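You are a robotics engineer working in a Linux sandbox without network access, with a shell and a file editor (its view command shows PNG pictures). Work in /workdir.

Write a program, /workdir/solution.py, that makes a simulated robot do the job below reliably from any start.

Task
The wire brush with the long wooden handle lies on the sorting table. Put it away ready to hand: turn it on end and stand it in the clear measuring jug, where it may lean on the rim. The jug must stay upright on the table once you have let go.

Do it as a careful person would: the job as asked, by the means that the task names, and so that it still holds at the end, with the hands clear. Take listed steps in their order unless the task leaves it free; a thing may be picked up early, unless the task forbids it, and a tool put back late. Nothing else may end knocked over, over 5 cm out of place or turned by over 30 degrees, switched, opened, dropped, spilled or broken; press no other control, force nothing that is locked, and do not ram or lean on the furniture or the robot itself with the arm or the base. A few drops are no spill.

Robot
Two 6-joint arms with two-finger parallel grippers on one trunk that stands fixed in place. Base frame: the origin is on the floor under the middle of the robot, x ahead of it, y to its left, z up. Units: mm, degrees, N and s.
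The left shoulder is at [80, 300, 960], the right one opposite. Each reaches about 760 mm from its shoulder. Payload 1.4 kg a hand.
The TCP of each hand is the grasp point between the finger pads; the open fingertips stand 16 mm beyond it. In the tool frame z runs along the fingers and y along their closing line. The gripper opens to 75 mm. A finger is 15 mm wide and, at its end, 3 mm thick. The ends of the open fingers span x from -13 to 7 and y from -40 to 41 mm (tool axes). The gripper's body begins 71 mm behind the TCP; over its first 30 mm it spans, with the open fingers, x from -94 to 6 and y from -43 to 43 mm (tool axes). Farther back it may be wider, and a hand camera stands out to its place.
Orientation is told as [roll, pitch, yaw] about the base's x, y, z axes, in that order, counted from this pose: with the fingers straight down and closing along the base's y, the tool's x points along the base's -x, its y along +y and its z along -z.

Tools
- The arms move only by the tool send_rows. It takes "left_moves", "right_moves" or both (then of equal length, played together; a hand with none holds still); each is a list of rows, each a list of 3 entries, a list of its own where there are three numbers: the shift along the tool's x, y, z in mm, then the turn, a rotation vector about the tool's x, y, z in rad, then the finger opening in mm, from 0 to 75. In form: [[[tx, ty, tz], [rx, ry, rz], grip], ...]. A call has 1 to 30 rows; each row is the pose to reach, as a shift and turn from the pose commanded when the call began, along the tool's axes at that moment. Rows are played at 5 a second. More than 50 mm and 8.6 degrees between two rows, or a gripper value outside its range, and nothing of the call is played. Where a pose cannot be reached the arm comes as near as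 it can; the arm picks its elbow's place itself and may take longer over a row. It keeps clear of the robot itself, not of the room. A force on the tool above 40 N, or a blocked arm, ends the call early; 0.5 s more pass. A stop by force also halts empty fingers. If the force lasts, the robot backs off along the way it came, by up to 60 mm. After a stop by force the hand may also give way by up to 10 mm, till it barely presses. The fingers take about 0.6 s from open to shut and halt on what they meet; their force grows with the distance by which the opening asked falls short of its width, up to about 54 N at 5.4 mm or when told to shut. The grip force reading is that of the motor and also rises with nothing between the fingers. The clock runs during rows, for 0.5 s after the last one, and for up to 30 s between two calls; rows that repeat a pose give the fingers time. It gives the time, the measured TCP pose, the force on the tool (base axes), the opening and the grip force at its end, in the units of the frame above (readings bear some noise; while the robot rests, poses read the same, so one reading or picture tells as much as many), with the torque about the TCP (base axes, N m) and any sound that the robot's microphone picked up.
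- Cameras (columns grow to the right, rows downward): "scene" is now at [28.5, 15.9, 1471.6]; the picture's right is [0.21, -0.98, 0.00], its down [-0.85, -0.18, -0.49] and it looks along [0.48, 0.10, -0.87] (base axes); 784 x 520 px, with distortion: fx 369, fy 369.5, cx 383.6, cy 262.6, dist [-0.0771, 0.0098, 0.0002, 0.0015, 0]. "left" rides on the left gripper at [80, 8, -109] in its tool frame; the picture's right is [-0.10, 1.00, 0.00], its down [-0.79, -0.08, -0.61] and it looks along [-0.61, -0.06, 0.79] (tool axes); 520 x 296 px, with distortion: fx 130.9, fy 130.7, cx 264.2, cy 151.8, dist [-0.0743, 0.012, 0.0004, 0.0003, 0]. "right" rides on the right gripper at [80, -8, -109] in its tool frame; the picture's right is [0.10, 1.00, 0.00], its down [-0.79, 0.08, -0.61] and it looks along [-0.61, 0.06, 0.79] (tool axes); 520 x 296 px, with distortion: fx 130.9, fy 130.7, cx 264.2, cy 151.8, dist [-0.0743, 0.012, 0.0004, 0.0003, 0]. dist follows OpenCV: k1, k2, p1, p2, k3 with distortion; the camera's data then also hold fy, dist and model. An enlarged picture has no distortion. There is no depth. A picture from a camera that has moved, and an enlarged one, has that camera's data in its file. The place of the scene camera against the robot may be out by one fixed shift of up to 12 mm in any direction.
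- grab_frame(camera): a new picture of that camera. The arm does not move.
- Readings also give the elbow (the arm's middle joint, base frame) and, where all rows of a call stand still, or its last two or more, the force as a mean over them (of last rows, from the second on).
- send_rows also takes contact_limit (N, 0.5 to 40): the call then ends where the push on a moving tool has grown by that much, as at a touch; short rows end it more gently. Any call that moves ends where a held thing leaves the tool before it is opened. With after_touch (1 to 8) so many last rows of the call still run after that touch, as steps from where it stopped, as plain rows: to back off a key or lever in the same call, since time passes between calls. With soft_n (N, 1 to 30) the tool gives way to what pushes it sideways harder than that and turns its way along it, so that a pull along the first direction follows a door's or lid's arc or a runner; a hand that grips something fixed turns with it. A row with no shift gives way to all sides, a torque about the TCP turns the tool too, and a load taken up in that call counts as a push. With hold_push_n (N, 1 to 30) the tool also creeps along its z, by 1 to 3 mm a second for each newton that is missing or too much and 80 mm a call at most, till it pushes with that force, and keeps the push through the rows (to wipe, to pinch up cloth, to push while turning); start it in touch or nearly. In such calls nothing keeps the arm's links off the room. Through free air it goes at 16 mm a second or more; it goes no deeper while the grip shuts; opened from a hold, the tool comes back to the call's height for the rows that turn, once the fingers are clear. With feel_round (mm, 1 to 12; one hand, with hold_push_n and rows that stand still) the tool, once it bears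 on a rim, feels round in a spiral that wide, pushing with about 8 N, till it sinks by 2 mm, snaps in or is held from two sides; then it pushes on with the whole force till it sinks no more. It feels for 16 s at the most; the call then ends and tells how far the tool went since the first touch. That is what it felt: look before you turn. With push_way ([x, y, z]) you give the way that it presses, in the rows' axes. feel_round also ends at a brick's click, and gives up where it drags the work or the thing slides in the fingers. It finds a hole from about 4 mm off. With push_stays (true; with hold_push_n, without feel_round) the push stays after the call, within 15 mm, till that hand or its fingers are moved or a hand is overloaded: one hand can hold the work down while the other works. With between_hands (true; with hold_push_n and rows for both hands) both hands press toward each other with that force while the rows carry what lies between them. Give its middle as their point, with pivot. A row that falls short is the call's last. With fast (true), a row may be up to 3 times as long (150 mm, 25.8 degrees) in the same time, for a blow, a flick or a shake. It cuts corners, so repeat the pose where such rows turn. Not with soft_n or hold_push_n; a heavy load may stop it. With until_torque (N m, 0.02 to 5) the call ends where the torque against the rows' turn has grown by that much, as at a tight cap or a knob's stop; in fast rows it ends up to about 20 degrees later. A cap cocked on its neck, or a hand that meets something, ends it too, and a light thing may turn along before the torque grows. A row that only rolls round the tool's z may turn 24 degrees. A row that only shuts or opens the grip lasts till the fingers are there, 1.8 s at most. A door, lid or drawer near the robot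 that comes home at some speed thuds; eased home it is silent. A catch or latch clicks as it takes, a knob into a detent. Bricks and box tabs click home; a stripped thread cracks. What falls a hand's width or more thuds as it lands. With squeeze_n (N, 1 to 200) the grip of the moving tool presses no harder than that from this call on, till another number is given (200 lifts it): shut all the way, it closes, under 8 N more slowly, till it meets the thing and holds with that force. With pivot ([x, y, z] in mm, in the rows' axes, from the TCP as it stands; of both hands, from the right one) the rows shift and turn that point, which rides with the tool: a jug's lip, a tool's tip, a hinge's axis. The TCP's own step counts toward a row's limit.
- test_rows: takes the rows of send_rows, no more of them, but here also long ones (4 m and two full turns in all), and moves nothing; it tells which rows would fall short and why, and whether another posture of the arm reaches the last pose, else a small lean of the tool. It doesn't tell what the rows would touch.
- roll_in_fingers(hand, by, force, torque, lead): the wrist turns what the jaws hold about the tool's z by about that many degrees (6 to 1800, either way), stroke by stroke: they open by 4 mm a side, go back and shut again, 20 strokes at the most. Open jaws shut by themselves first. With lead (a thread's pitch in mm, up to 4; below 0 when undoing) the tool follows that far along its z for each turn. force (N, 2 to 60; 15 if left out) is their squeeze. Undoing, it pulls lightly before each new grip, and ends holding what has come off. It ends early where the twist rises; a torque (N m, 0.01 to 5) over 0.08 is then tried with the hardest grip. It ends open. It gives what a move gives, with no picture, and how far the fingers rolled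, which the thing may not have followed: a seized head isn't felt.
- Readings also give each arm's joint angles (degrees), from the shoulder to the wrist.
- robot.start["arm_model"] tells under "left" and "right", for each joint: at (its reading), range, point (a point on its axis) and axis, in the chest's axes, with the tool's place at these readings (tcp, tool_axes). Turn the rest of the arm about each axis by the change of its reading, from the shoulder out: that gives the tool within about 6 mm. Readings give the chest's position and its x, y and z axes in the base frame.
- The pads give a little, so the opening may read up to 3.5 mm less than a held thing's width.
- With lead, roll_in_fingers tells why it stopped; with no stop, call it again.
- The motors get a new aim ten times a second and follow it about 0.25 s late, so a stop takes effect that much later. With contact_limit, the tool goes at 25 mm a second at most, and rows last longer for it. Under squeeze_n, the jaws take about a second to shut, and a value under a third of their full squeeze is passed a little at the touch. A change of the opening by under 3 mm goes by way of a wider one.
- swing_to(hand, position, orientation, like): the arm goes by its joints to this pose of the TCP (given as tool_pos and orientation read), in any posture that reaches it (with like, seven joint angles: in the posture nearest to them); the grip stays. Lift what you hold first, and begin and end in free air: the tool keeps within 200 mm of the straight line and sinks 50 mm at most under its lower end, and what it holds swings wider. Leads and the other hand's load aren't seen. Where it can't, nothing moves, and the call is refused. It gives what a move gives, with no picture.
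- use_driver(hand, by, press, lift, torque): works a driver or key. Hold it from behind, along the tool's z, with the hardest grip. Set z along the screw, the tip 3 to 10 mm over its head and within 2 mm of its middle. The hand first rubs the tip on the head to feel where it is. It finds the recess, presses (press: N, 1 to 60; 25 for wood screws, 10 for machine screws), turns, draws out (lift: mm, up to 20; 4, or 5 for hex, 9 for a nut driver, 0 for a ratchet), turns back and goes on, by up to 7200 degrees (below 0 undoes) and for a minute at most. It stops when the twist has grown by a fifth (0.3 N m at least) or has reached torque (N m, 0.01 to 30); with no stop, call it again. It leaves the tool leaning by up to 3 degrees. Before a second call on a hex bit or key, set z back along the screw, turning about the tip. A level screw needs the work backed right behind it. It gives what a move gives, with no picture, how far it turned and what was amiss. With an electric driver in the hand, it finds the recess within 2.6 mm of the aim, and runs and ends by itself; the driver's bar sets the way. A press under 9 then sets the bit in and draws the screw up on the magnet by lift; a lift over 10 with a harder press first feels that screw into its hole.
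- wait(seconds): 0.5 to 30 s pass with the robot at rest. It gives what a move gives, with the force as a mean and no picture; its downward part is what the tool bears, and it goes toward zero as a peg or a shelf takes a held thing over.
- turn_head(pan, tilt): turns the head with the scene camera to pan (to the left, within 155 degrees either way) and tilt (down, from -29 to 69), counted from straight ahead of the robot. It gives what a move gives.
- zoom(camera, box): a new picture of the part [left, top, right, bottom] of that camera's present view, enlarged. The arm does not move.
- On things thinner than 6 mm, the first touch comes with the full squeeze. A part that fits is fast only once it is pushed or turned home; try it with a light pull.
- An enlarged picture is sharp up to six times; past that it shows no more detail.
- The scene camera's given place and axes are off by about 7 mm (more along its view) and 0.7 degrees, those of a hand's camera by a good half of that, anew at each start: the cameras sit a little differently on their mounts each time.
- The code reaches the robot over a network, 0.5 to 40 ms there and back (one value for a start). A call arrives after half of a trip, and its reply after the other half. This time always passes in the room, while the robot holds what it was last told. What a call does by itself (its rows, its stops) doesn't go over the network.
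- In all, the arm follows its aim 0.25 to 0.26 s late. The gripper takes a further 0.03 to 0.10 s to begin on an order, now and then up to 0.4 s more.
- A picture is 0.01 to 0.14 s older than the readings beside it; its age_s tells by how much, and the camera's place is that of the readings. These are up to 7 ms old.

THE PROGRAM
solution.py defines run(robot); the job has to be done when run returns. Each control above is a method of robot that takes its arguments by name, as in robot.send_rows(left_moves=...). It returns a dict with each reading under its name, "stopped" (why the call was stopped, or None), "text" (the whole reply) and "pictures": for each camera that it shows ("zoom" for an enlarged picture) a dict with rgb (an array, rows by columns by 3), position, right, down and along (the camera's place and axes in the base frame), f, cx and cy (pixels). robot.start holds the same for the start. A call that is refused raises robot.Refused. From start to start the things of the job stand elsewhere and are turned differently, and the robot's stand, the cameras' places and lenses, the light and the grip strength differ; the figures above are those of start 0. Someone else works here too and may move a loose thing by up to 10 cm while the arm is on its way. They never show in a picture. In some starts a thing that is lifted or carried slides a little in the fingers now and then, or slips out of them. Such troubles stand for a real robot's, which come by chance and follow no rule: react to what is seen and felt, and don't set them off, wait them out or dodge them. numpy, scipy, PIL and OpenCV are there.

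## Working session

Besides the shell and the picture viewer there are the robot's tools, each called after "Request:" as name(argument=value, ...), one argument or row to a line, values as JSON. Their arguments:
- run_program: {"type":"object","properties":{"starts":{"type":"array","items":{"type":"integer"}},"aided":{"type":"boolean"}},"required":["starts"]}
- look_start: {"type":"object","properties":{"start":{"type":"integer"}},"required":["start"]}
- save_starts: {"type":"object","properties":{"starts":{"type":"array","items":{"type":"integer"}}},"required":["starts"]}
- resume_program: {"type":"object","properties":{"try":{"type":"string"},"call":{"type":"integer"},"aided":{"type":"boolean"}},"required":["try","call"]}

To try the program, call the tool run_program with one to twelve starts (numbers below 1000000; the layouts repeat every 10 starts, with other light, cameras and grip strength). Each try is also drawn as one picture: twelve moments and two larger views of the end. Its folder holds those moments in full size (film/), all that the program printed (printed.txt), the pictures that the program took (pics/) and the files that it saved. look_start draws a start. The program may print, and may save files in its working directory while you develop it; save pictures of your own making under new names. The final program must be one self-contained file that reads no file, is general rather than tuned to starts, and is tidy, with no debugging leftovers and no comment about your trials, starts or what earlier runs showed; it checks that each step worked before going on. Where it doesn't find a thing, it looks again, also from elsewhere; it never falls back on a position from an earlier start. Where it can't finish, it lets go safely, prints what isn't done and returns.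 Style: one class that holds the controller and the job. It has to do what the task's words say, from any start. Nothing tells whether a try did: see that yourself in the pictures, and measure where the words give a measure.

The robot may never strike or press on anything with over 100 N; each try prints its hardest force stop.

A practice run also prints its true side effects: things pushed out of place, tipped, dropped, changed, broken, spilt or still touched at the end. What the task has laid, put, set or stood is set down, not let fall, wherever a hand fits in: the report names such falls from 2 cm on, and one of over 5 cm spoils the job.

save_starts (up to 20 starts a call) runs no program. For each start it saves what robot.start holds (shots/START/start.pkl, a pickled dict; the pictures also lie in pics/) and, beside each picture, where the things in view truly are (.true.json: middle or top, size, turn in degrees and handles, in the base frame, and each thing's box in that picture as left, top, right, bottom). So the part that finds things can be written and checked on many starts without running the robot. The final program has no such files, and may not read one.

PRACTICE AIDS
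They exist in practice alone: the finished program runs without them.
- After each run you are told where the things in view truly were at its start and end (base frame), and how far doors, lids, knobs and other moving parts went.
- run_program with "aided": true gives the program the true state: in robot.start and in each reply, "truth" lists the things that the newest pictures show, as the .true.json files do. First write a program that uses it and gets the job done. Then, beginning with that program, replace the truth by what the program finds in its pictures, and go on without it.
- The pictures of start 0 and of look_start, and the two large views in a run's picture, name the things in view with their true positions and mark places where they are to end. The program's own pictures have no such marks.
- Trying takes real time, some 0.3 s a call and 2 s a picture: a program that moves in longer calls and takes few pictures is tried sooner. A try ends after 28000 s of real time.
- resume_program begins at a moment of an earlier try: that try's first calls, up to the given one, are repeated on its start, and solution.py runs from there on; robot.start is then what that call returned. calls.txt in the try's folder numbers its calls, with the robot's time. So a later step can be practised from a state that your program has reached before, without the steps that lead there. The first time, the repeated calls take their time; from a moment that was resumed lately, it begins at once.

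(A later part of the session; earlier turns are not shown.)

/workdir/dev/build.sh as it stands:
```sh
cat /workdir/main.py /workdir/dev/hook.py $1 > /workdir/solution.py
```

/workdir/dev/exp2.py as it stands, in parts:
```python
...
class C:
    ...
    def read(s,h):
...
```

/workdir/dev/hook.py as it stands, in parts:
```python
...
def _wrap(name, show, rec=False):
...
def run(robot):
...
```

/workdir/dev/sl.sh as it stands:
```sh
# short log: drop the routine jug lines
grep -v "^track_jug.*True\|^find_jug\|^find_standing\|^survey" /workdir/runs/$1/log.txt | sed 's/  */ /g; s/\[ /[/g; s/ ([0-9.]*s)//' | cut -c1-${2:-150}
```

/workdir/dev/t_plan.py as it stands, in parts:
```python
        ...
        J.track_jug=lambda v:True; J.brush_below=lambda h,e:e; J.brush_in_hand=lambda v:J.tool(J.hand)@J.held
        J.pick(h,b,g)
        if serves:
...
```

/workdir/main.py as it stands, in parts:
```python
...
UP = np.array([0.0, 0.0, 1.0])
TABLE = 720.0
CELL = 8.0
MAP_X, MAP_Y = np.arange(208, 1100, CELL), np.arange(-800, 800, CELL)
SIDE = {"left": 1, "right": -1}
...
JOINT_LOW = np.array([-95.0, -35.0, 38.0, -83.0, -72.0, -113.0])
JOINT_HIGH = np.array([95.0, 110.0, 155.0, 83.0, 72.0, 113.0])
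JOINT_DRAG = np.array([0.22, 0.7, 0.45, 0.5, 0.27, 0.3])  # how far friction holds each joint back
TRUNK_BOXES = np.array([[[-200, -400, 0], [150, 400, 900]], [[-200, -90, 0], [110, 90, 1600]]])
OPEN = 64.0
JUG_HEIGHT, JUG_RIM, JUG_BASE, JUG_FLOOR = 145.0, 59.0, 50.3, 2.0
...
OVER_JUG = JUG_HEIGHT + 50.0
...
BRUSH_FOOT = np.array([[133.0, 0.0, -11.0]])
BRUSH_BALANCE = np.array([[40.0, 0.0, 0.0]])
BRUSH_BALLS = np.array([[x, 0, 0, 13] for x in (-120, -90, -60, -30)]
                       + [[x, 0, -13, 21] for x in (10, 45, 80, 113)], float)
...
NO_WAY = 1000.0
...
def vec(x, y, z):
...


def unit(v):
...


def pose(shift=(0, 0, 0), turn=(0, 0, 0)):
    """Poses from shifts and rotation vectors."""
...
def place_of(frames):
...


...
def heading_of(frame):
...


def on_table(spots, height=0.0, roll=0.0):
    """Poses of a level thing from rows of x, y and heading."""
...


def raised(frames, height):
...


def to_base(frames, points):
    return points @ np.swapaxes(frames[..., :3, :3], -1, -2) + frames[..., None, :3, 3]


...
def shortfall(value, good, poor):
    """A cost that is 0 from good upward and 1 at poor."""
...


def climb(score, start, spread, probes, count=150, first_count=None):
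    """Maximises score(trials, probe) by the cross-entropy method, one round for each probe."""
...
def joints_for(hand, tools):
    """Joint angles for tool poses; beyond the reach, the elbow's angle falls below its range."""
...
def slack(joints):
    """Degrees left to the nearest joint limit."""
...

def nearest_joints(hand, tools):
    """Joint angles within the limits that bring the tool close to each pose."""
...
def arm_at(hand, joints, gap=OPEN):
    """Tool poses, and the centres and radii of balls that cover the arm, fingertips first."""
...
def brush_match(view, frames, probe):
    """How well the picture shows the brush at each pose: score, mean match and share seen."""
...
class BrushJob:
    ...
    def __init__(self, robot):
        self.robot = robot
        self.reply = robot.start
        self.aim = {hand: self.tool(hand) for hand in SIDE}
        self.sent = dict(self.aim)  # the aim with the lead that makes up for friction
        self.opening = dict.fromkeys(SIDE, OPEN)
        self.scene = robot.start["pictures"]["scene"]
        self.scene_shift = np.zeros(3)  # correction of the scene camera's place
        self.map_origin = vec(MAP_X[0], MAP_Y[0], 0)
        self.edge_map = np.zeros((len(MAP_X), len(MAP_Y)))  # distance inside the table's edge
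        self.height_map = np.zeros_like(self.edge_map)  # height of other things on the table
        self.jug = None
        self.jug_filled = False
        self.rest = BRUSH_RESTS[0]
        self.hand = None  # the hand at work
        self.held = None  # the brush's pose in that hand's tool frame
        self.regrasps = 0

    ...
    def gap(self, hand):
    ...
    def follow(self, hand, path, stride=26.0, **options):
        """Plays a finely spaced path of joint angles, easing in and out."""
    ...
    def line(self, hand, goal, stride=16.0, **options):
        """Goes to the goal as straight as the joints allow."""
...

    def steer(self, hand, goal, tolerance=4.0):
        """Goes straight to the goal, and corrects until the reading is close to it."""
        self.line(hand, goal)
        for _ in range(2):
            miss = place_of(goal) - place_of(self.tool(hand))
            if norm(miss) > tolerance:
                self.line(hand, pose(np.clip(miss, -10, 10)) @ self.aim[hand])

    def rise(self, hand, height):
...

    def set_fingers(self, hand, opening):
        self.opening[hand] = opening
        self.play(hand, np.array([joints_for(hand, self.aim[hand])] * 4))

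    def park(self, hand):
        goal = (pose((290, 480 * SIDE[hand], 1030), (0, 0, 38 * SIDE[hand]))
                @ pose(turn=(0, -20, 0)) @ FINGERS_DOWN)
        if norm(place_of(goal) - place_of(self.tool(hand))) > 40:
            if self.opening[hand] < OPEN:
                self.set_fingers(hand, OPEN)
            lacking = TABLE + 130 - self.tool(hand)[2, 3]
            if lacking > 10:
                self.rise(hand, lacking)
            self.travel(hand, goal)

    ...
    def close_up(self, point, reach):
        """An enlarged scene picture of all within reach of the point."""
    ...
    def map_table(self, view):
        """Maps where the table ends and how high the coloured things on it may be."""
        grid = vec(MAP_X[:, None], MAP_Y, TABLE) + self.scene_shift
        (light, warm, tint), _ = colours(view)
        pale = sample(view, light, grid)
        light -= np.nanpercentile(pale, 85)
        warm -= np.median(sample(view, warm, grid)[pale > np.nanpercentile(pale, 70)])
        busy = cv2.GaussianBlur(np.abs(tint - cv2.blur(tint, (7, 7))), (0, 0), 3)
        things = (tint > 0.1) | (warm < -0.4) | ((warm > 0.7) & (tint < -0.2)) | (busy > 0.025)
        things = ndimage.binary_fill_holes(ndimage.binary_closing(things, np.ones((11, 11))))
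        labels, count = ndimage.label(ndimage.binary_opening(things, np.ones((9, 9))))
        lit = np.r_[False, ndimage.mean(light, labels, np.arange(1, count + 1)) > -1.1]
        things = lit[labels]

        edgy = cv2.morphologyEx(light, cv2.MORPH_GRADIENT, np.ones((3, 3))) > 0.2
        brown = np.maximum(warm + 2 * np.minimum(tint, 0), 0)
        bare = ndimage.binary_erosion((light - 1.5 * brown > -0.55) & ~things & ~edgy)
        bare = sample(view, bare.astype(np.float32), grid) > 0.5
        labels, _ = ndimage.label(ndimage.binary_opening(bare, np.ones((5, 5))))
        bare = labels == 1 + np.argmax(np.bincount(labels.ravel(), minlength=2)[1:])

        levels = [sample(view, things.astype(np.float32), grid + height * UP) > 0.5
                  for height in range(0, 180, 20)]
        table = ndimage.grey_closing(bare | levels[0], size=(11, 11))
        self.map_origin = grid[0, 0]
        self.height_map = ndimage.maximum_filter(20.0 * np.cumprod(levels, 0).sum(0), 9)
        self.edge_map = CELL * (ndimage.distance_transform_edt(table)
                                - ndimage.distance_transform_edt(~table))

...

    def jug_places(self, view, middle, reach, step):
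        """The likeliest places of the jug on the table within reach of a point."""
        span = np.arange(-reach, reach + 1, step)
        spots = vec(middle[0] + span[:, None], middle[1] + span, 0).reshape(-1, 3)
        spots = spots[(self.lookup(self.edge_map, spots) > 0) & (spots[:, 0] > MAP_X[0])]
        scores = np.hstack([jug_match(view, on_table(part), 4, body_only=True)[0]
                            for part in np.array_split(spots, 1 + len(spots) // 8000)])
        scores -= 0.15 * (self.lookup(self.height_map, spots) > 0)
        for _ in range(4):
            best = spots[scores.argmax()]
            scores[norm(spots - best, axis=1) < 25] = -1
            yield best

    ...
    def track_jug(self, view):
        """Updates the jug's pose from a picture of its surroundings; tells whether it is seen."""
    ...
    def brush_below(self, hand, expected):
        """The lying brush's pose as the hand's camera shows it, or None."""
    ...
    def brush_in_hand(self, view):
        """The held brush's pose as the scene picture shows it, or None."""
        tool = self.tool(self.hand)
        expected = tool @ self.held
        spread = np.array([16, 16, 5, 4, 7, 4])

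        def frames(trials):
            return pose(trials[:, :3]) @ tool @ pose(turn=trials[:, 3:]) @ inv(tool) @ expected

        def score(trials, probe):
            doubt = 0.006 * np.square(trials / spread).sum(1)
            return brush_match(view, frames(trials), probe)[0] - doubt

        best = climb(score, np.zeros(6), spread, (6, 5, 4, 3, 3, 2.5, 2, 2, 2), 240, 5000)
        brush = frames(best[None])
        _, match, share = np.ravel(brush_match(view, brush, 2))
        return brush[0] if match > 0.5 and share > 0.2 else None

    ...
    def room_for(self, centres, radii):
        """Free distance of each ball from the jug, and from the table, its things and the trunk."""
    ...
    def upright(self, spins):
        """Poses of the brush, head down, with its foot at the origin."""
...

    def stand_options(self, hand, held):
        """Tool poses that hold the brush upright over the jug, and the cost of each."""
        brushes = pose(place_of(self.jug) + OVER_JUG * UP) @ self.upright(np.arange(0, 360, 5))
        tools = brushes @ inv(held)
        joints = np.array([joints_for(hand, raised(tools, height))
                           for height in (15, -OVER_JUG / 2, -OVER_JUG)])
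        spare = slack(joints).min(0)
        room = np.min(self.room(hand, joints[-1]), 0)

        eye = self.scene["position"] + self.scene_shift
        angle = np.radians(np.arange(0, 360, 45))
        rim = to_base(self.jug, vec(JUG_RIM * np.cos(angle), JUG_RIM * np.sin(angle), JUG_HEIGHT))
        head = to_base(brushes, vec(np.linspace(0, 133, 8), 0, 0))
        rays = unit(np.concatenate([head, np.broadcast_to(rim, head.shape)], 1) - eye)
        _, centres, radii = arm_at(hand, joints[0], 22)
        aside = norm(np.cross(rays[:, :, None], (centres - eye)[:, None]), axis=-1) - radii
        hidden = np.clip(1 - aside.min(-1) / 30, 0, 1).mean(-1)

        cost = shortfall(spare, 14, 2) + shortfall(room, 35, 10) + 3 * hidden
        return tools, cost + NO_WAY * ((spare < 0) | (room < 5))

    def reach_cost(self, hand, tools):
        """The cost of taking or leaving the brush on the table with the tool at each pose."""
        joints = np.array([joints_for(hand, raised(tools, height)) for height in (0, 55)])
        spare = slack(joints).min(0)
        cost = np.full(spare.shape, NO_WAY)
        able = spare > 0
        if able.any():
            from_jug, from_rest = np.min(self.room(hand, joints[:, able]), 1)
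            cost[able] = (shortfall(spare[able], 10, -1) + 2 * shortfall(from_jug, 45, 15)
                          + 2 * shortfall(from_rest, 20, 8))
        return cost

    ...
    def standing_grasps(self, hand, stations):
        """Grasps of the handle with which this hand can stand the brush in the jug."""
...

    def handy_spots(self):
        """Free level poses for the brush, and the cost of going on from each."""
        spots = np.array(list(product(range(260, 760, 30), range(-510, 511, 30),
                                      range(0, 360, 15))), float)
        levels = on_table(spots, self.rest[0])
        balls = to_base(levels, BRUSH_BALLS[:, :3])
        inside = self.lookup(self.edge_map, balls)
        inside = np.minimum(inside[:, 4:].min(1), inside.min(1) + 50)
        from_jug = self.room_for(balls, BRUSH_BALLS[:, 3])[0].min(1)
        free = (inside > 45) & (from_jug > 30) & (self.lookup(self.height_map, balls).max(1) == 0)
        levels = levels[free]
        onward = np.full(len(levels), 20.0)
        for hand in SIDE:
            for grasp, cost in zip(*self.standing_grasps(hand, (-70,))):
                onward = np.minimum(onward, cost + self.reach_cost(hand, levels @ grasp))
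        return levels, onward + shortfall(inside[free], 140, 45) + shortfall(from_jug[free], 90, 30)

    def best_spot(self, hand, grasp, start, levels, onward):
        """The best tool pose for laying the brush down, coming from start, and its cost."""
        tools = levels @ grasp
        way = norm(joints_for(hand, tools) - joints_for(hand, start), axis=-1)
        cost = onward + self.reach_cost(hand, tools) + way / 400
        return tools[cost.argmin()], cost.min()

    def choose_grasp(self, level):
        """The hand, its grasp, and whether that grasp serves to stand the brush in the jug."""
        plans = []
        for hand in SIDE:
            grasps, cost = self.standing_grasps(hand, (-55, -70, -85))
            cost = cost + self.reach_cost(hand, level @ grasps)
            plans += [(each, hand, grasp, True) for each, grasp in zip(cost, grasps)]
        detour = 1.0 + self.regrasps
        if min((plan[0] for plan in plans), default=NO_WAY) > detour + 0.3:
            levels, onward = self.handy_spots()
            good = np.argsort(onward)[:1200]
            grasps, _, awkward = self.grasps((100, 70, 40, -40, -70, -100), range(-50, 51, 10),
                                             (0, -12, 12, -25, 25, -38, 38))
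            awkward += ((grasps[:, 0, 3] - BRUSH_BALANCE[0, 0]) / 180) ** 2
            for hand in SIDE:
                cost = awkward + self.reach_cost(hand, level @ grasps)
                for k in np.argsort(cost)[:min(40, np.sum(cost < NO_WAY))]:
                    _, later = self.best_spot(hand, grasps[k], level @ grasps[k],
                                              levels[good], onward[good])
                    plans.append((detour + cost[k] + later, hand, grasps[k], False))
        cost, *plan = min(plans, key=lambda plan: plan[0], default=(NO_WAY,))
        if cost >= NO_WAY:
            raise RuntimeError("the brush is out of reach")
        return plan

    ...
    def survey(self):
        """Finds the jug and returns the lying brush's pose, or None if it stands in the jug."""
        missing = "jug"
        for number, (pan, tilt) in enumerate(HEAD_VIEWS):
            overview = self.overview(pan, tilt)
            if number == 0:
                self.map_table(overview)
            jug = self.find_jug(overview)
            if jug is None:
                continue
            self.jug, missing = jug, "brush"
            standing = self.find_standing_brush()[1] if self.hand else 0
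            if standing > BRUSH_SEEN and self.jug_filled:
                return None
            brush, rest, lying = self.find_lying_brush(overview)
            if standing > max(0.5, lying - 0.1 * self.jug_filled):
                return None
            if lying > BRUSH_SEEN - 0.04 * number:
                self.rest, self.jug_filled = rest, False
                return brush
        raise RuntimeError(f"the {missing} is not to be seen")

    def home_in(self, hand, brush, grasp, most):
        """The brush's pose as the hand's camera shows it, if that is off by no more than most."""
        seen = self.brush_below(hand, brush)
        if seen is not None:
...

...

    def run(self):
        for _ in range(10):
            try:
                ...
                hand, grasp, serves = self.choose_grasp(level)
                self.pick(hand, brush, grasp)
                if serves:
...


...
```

View /tmp/v.png

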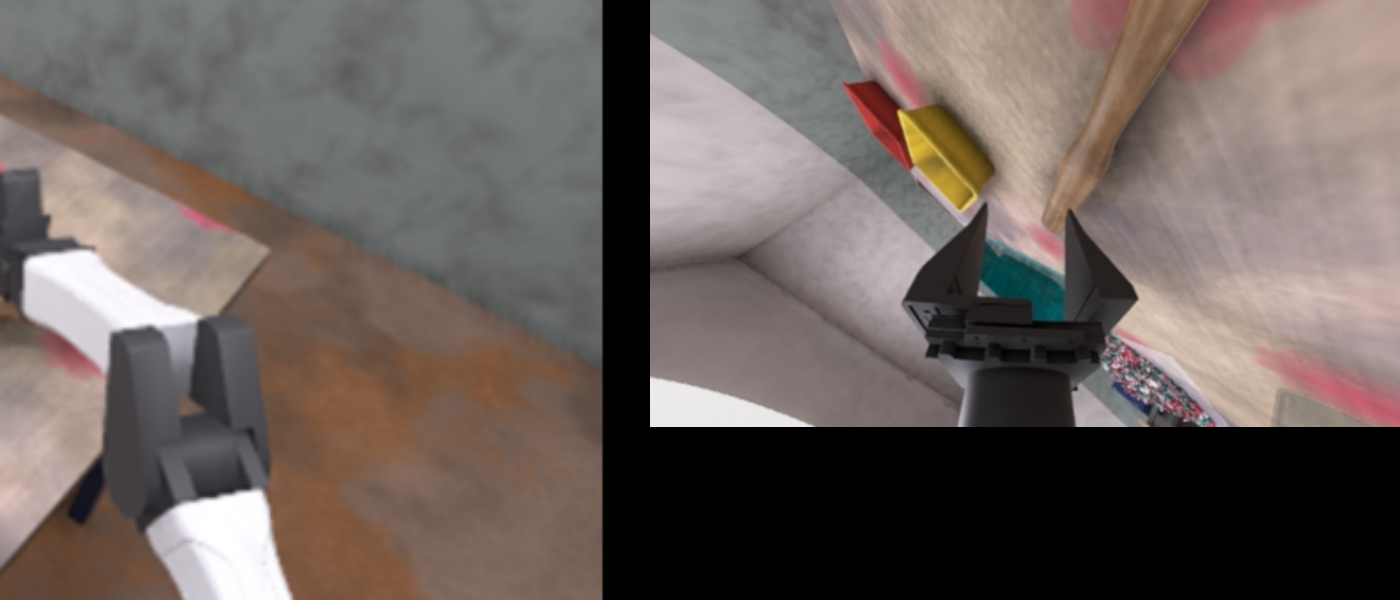

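```bash
cd /workdir && cat > dev/ed.py <<'E'
s=open('/workdir/main.py').read()
def rep(a,b):
    global s
    assert s.count(a)>=1,('missing',a)
    s=s.replace(a,b)
def between(a,b,new):
    global s
    i=s.index(a); j=s.index(b,i); s=s[:i]+new+s[j:]
def save(): open('/workdir/main.py','w').write(s)
E
cd dev && python - <<'E'
from ed import *
rep("JOINT_DRAG = np.array([0.22, 0.7, 0.45, 0.5, 0.27, 0.3])","JOINT_DRAG = np.array([0.15, 0.5, 0.25, 0.35, 0.2, 0.2])")
rep('''def to_base(frames''','''def backed(tools, distance):
    """The tool poses drawn up from a lying thing, square to the fingers' closing line."""
    closing = tools[..., :3, 1]
    return pose(distance * unit(UP - closing[..., 2:] * closing)) @ tools


def to_base(frames''')
between("    def steer(self","    def set_fingers",'''    def steer(self, hand, goal, tolerance, tries=3):
        """Goes straight on until the reading is close to the goal; returns what is still amiss."""
        for _ in range(tries):
            sag = np.clip(place_of(self.aim[hand]) - place_of(self.tool(hand)), -12, 12)
            self.line(hand, pose(sag) @ goal)
            miss = norm(place_of(goal) - place_of(self.tool(hand)))
            if not tolerance < miss < 20:
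                break
        return miss

    def travel(self, hand, goal):
        """Goes to the goal on a curve in joint space that keeps clear of everything."""
        start, end = joints_for(hand, self.aim[hand]), nearest_joints(hand, goal)
        held = self.held if hand == self.hand else None
        ends = np.min(self.room(hand, np.array([start, end]), held, whole_robot=True), 0)

        def curves(bends, count):
            t = np.linspace(0, 1, count)[:, None]
            bulge = 4 * t * (1 - t) * ((1 - t) * bends[..., None, :6] + t * bends[..., None, 6:])
            return np.clip(start + t * t * (3 - 2 * t) * (end - start) + bulge,
                           np.minimum(JOINT_LOW, start), np.maximum(JOINT_HIGH, start))

        def pinch(room):
            """How far a path comes closer to anything than its two ends make necessary."""
            t = np.linspace(0, 1, room.shape[-1])
            due = np.minimum(np.minimum(ends[0] + 100 * t, ends[1] + 100 * (1 - t)), 35)
            return (due - room).max(-1)

        def score(bends, _):
            path = curves(bends, 36)
            from_jug, from_rest = self.room(hand, path, held, whole_robot=True)
            cost = (2 * shortfall(from_jug, 60, 25) + 2 * shortfall(from_rest, 50, 20)
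                    + 0.5 * shortfall(from_jug, 130, 40))
            if held is not None:
                balance = to_base(arm_at(hand, path)[0] @ held, BRUSH_BALANCE)[..., 0, :]
                cost += shortfall(self.lookup(self.free_map, balance), 200, 50)
                cost += ((balance[..., 2] - TABLE) / 300) ** 2
            return (-cost.mean(-1) - norm(np.diff(path, axis=-2), axis=-1).sum(-1) / 150
                    - pinch(np.minimum(from_jug, from_rest)) / 8)

        spread = np.tile([12, 12, 15, 15, 12, 12], 2) * min(1, 0.1 + norm(end - start) / 60)
        ways = []
        for height in (30, 120, 220, 320):
            arch = nearest_joints(hand, raised(np.array([self.aim[hand], goal]), height))
            path = curves(climb(score, np.ravel(arch - [start, end]), spread, range(10), 160), 150)
            ways.append((pinch(np.min(self.room(hand, path, held, whole_robot=True), 0)), path))
            if ways[-1][0] < 4:
                break
        tightness, path = min(ways, key=lambda way: way[0])
        if tightness > 25:
            raise RuntimeError(f"the {hand} arm has no clear way")
        self.follow(hand, path)

''')
rep('''                self.rise(hand, lacking)''','''                self.line(hand, backed(self.aim[hand], lacking))''')
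rep('''        self.height_map = np.zeros_like''','''        self.free_map = np.zeros_like(self.edge_map)  # distance from the edge and other things
        self.height_map = np.zeros_like''')
rep('''        grid = vec(MAP_X[:, None], MAP_Y, TABLE) + self.scene_shift
''','''        grid = vec(MAP_X[:, None], MAP_Y, TABLE)
''')
rep('''        self.map_origin = vec(MAP_X[0], MAP_Y[0], 0)
''','')
rep('''        self.map_origin = grid[0, 0]
''','')
between('''        self.edge_map = CELL * (ndimage''','''    def jug_places''','''        self.edge_map, self.free_map = (
            CELL * (ndimage.distance_transform_edt(area) - ndimage.distance_transform_edt(~area))
            for area in (table, np.pad((table & ~levels[0])[1:-1, 1:-1], 1)))

    def lookup(self, table_map, points):
        cells = ((points - self.scene_shift)[..., :2] - [MAP_X[0], MAP_Y[0]]) / CELL
        cells = np.clip(np.rint(cells).astype(int), 0, np.array(table_map.shape) - 1)
        return table_map[cells[..., 0], cells[..., 1]]

    def shift_scene(self, shift):
        """Shifts all that the scene camera shows, so that it agrees with the arm's readings."""
        self.scene_shift = self.scene_shift + shift
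        if self.jug is not None:
            self.jug = pose(shift) @ self.jug

''')
rep("spread = np.array([16, 16, 5, 4, 7, 4])","spread = np.array([16, 16, 9, 4, 8, 4])")
between("    def stand_options","    def reach_cost",'''    def stand_options(self, hand, held):
        """Tool poses that hold the brush about upright over the jug, and the cost of each."""
        spin, lean = np.array(list(product(range(0, 360, 6), (0, -5, 5, -10, 10)))).T
        brushes = pose(-JUG_HEIGHT / 2 * UP) @ self.upright(spin)
        leaning = pose(turn=lean[:, None] * (brushes @ inv(held))[:, :3, 1])
        brushes = pose(place_of(self.jug) + (OVER_JUG + JUG_HEIGHT / 2) * UP) @ leaning @ brushes
        tools = brushes @ inv(held)
        joints = np.array([joints_for(hand, raised(tools, height))
                           for height in (10, -OVER_JUG / 2, -OVER_JUG)])
        spare = slack(joints).min(0)
        able = spare > -2
        cost = np.full(spare.shape, NO_WAY)
        if able.any():
            room = np.min(self.room(hand, joints[-1, able]), 0)
            cost[able] = (shortfall(spare[able], 14, 2) + shortfall(room, 35, 15)
                          + (lean[able] / 10) ** 2 + NO_WAY * (room < 0)
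                          + 3 * self.hidden_share(hand, joints[0, able], brushes[able]))
        return tools, cost

    def hidden_share(self, hand, joints, brushes):
        """How much of the brush's head and the jug's rim the arm hides from the scene camera."""
        eye = self.scene["position"] + self.scene_shift
        angle = np.radians(np.arange(0, 360, 45))
        rim = to_base(self.jug, vec(JUG_RIM * np.cos(angle), JUG_RIM * np.sin(angle), JUG_HEIGHT))
        head = to_base(brushes, vec(np.linspace(0, 133, 8), 0, 0))
        rays = unit(np.concatenate([head, np.broadcast_to(rim, head.shape)], 1) - eye)
        _, centres, radii = arm_at(hand, joints, 22)
        aside = norm(np.cross(rays[:, :, None], (centres - eye)[:, None]), axis=-1) - radii
        return np.clip(1 - aside.min(-1) / 30, 0, 1).mean(-1)

''')
rep("joints_for(hand, raised(tools, height)) for height in (0, 55)])","joints_for(hand, backed(tools, distance)) for distance in (0, 55)])")
between("    def handy_spots","    def choose_grasp",'''    def handy_spots(self):
        """Free level poses for the brush, and the cost of going on from each or from near it."""
        grid = vec(*np.meshgrid(range(260, 760, 30), range(-510, 511, 30), range(0, 360, 15)))
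        levels = on_table(grid, self.rest[0])
        balls = to_base(levels, BRUSH_BALLS[:, :3])
        inside = self.lookup(self.free_map, balls)
        inside = np.minimum(inside[..., 4:].min(-1), inside.min(-1) + 30)
        from_jug = self.room_for(balls, BRUSH_BALLS[:, 3])[0].min(-1)
        free = (inside > 45) & (from_jug > 30)
        direct = np.full(free.shape, 20.0)
        for hand in SIDE:
            for grasp, cost in zip(*self.standing_grasps(hand, (-70,))):
                cost = cost + self.reach_cost(hand, levels[free] @ grasp)
                direct[free] = np.minimum(direct[free], cost)
        nearby = ndimage.uniform_filter(np.minimum(direct, 2), 3, mode="wrap")
        onward = (direct + nearby) / 2 + shortfall(inside, 150, 45) + shortfall(from_jug, 100, 30)
        return levels[free], onward[free]

    def best_spot(self, hand, grasp, start, levels, onward):
        """The best tool pose for laying the brush down, coming from start, and its cost."""
        tools = levels @ grasp
        way = norm(joints_for(hand, tools) - joints_for(hand, start), axis=-1)
        cost = onward + self.reach_cost(hand, tools) + way / 400
        return (tools[cost.argmin()], cost.min()) if len(cost) else (start, NO_WAY)

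''')
rep('''        missing = "jug"
''','''        self.shift_scene(-self.scene_shift)
        missing = "jug"
''')
between("    def home_in(self","    def run(self",'''    def home_in(self, hand, goal, held, gain=1.0):
        """The goal of the hand, corrected by where its camera shows the brush."""
        seen = self.brush_below(hand, goal @ held)
        if seen is not None:
            shift = (place_of(seen @ inv(held)) - place_of(goal)) * [1, 1, 0]
            twist = heading_of(seen @ inv(goal @ held))
            if norm(shift) < 55 and abs(twist) < 12:
                turned = pose(turn=(0, 0, gain * twist)) @ pose(-place_of(goal)) @ goal
                return pose(place_of(goal) + gain * shift) @ turned
        raise RuntimeError("the brush is no longer where it was")

    def pick(self, hand, brush, planned):
        """Comes down on the brush in steps, guided by the hand's camera, and lifts it."""
        self.hand, held = hand, inv(planned) @ brush
        self.travel(hand, raised(backed(planned, 55), 95))
        goal = self.home_in(hand, planned, held, 0.6)
        self.line(hand, raised(backed(goal, 55), 95))
        for _ in range(3):
            jug = place_of(self.jug)
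            if self.track_jug(self.close_up(jug + 75 * UP, 230)):
                if norm(place_of(self.jug) - jug) > 15:
                    raise RuntimeError("the jug is no longer where it was")
            self.steer(hand, backed(goal, 55), 10)
            before, goal = goal, self.home_in(hand, goal, held)
            if norm(place_of(goal) - place_of(planned)) > 50:
                raise RuntimeError("the brush is no longer where it was")
            if norm(place_of(goal) - place_of(before)) < 12:
                break
        _, match, share = np.ravel(brush_match(self.close_up(place_of(brush), 170), brush[None], 3))
        if match > 0.6 and share > 0.15:
            self.shift_scene(place_of(goal) - place_of(planned))
        if self.steer(hand, goal, 4) > 12:
            raise RuntimeError("the fingers do not get down beside the brush")
        self.set_fingers(hand, 0.0)
        if not 8 < self.gap(hand) < 44:
            raise RuntimeError("the fingers missed the brush")
        self.held = held
        self.line(hand, backed(self.aim[hand], 65))

    def lay_down(self):
        """Lays the held brush on free table, where its handle can be taken well."""
        hand = self.hand
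        grasp = pose(turn=(self.rest[1], 0, 0)) @ inv(self.held)
        goal, cost = self.best_spot(hand, grasp, self.aim[hand], *self.handy_spots())
        if cost >= NO_WAY:
            raise RuntimeError("there is no free spot for the brush")
        self.travel(hand, backed(goal, 70))
        self.line(hand, backed(goal, -2), 10)
        self.held = None
        self.regrasps += 1
        self.set_fingers(hand, OPEN)

    def look_at_load(self):
        """Finds the jug and the brush in the hand anew; tells whether both are seen."""
        view = self.close_up(place_of(self.jug) + 190 * UP, 260)
        brush = self.brush_in_hand(view)
        if not self.track_jug(view) or brush is None:
            return False
        tool = self.tool(self.hand)
        shift = (place_of(tool) - place_of(brush @ inv(self.held))) * [1, 1, 0]
        self.shift_scene(shift)
        self.held = inv(tool) @ pose(shift) @ brush
        return True

    def load_over_jug(self):
        """The held brush's foot, and the part that will meet the rim, from the jug's floor."""
        points = BRUSH_FOOT - [[0, 0, 0], [JUG_HEIGHT, 0, 0]]
        floor = place_of(self.jug) + JUG_FLOOR * UP
        return to_base(self.tool(self.hand) @ self.held, points) - floor

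    def align_over_jug(self):
        """Turns the brush on end and brings it over the jug's middle."""
        hand = self.hand
        for _ in range(7):
            tools, cost = self.stand_options(hand, self.held)
            way = norm(joints_for(hand, tools) - joints_for(hand, self.tool(hand)), axis=-1)
            best = np.argmin(cost + np.sqrt(way) / 8)
            if cost[best] >= NO_WAY:
                raise RuntimeError("the jug is out of reach with this grasp")
            if way[best] > 20:
                self.travel(hand, raised(tools[best], 10))
            else:
                self.steer(hand, tools[best], 15)
            if not self.look_at_load():
                raise RuntimeError("the brush is not to be seen over the jug")
            if norm(self.load_over_jug()[:, :2], axis=1).max() < 17:
                if norm(self.load_over_jug()[:, :2].mean(0)) < 8:
                    return
        raise RuntimeError("the brush does not come to rest over the jug")

    def stand_in_jug(self):
        """Lowers the brush onto the jug's floor, lets go and draws the hand back."""
        hand = self.hand
        for _ in range(3):
            self.align_over_jug()
            above = self.aim[hand]
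            self.line(hand, raised(above, 30 - self.load_over_jug()[0, 2]))
            self.track_jug(self.close_up(place_of(self.jug) + 75 * UP, 230))
            foot = self.load_over_jug()[0]
            if foot[2] < 55 and norm(foot[:2]) < JUG_BASE:
                break
            self.line(hand, above)
        else:
            raise RuntimeError("the brush does not go into the jug")
        self.line(hand, raised(self.aim[hand], -15 - foot[2]), 5, contact_limit=10)
        self.held, self.jug_filled = None, True
        self.set_fingers(hand, OPEN)
        self.line(hand, raised(self.aim[hand], 20) @ pose((0, 0, -40)), 8)
        self.line(hand, raised(self.aim[hand], 110))

''')
rep("self.pick(hand, brush, grasp)","self.pick(hand, brush, level @ grasp)")
save()
E
sed -i 's/J.pick(h,b,g)/J.pick(h,b,b@g)/' t_plan.py
cat >> hook.py <<'E'
_wrap('travel', lambda s, o, a: '', True)
E
cd .. && python -W ignore dev/t_plan.py 2>&1 | tail -60
```

```text
start20 jugyaw err 1 [489.8 -26.1] [ 706.4 -148.5] -5 (33.0, 0.0) 3.3
    right False -40.0 z [ 6.4  0.  -7.7] x [-7.7  0.  -6.4] q [ 16.8  72.4  49.1  20.5 -13.6  16.8] [21.1 30.8] 1.0
       laid [440. 180. 753.] 45
    left True -70.0 z [ 3.4  0.  -9.4] x [ 9.4 -0.   3.4] q [-42.5  40.9 113.5  24.6  20.   92.7] [45.9 26.5] 0.2
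       stand q [-33.2  12.2  83.7  14.7 -13.9   5.2] cost 0.00 rows 83
start21 jugyaw err 1 [417.1 -42.5] [ 538.6 -165.2] 52 (33.0, 0.0) 3.3
    right True -70.0 z [ 5.   0.  -8.7] x [-8.7  0.  -5. ] q [  6.3  42.2 104.6  11.1  20.8 -41.2] [44.9 29.6] 0.2
       stand q [ 12.8  22.5  71.7  74.1  59.3 103.5] cost 0.29 rows 74
start22 jugyaw err 0 [384.  -29.5] [ 604.2 -257.5] 59 (33.0, 0.0) 3.4
    right True -85.0 z [ 5.   0.  -8.7] x [ 8.7 -0.   5. ] q [-17.   58.7  82.3  30.8  29.  106.5] [250.9  26.6] 0.2
       stand q [38.9 -6.6 92.1 34.5  2.7 -1.5] cost 0.00 rows 78
start23 jugyaw err 1 [360.1  86. ] [ 477.1 -173.9] -41 (33.0, 0.0) 3.1
    right True -70.0 z [ 1.7  0.  -9.8] x [ 9.8 -0.   1.7] q [  35.3   42.1  106.3   29.3   -9.7 -103.9] [44.6 26.6] 0.2
       stand q [ 36.6   6.7  97.3   2.5  52.2 -13.2] cost 0.00 rows 89
start24 jugyaw err 1 [460.9  80.9] [623.4 -98.7] -139 (33.0, 0.0) 3.0
    right False 100.0 z [-7.7  0.  -6.4] x [ 6.4 -0.  -7.7] q [  9.7  46.7 109.3 -21.6  23.5 -21.4] [135.9  17.5] 0.6
       laid [290. 210. 753.] -90
    left True -70.0 z [ 3.4  0.  -9.4] x [ 9.4 -0.   3.4] q [ 18.8  28.3 140.5  17.9 -18.9 -70.1] [114.5  26.5] 0.2
       stand q [-25.2  -6.4 103.4  13.3 -10.2   3.7] cost 0.00 rows 67
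start25 jugyaw err -1 [453.5  -9.6] [ 663.1 -180.7] -2 (33.0, 0.0) 2.9
    right True -70.0 z [ 5.   0.  -8.7] x [-8.7  0.  -5. ] q [14.1 58.4 73.4 19.1 -7.9 13.9] [82.8 29.6] 0.2
       stand q [ 16.   32.6  57.1  73.5  58.5 109.5] cost 0.81 rows 74
start26 jugyaw err -1 [550.2 141.4] [ 567.7 -170.2] -162 (33.0, 0.0) 3.1
    right False 70.0 z [  0.   0. -10.] x [10. -0.  0.] q [14.1 65.1 57.6 57.3  0.  -4. ] [197.5  27. ] 0.7
       laid [ 560. -270.  753.] -75
    right True -70.0 z [ 1.7  0.  -9.8] x [ 9.8 -0.   1.7] q [ 19.9  64.9  60.4  55.5 -10.  -85.1] [164.5  26.6] 0.2
       stand q [36.3 39.3 53.1  8.5 23.3 -4.4] cost 0.00 rows 82
start27 jugyaw err 0 [521.4 -89.2] [620.6   4.9] 150 (33.0, 0.0) 3.1
    left False 100.0 z [-7.7  0.  -6.4] x [ 6.4 -0.  -7.7] q [-26.9  49.  105.8 -24.7  -2.2   1.8] [33.9 17.5] 1.1
       laid [410. 270. 753.] 120
    left True -70.0 z [ 3.4  0.  -9.4] x [ 9.4 -0.   3.4] q [-22.   65.7  63.3  67.   12.1  36.3] [90.6 26.5] 0.2
       stand q [-32.3  33.7  52.5  27.5 -31.4  12.8] cost 0.00 rows 71
start28 jugyaw err 1 [549.3 189.1] [ 544.  -173.7] 92 (33.0, 0.0) 3.1
    right True -70.0 z [ 1.7  0.  -9.8] x [ 9.8 -0.   1.7] q [-1.9 63.8 62.6 54.2 10.  86.2] [281.1  26.6] 0.2
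       stand q [38.  44.7 48.7  2.2 27.9 -2.7] cost 0.32 rows 80
start29 jugyaw err 0 [504.5 -81.7] [652.9 -13.5] 150 (33.0, 0.0) 3.1
    left False 39.99999999999999 z [-6.4  1.6 -7.5] x [ 7.7  1.3 -6.3] q [-24.2  73.3  48.5  18.6 -13.   -3.1] [33.5 24.1] 1.1
       laid [349.6 210.  753. ] 90
    left True -70.0 z [ 3.4  0.  -9.4] x [ 9.4 -0.   3.4] q [-41.7  49.1  97.2  47.3  14.8  46.5] [48.7 26.5] 0.2
       stand q [-36.2  23.9  68.1  18.9 -16.7   6.3] cost 0.00 rows 75
```

```bash
cd /workdir && sh dev/build.sh && sed -i 's/\\|^survey"/\\|^survey\\|^travel"/' dev/sl.sh
```

```text
(no output)
```

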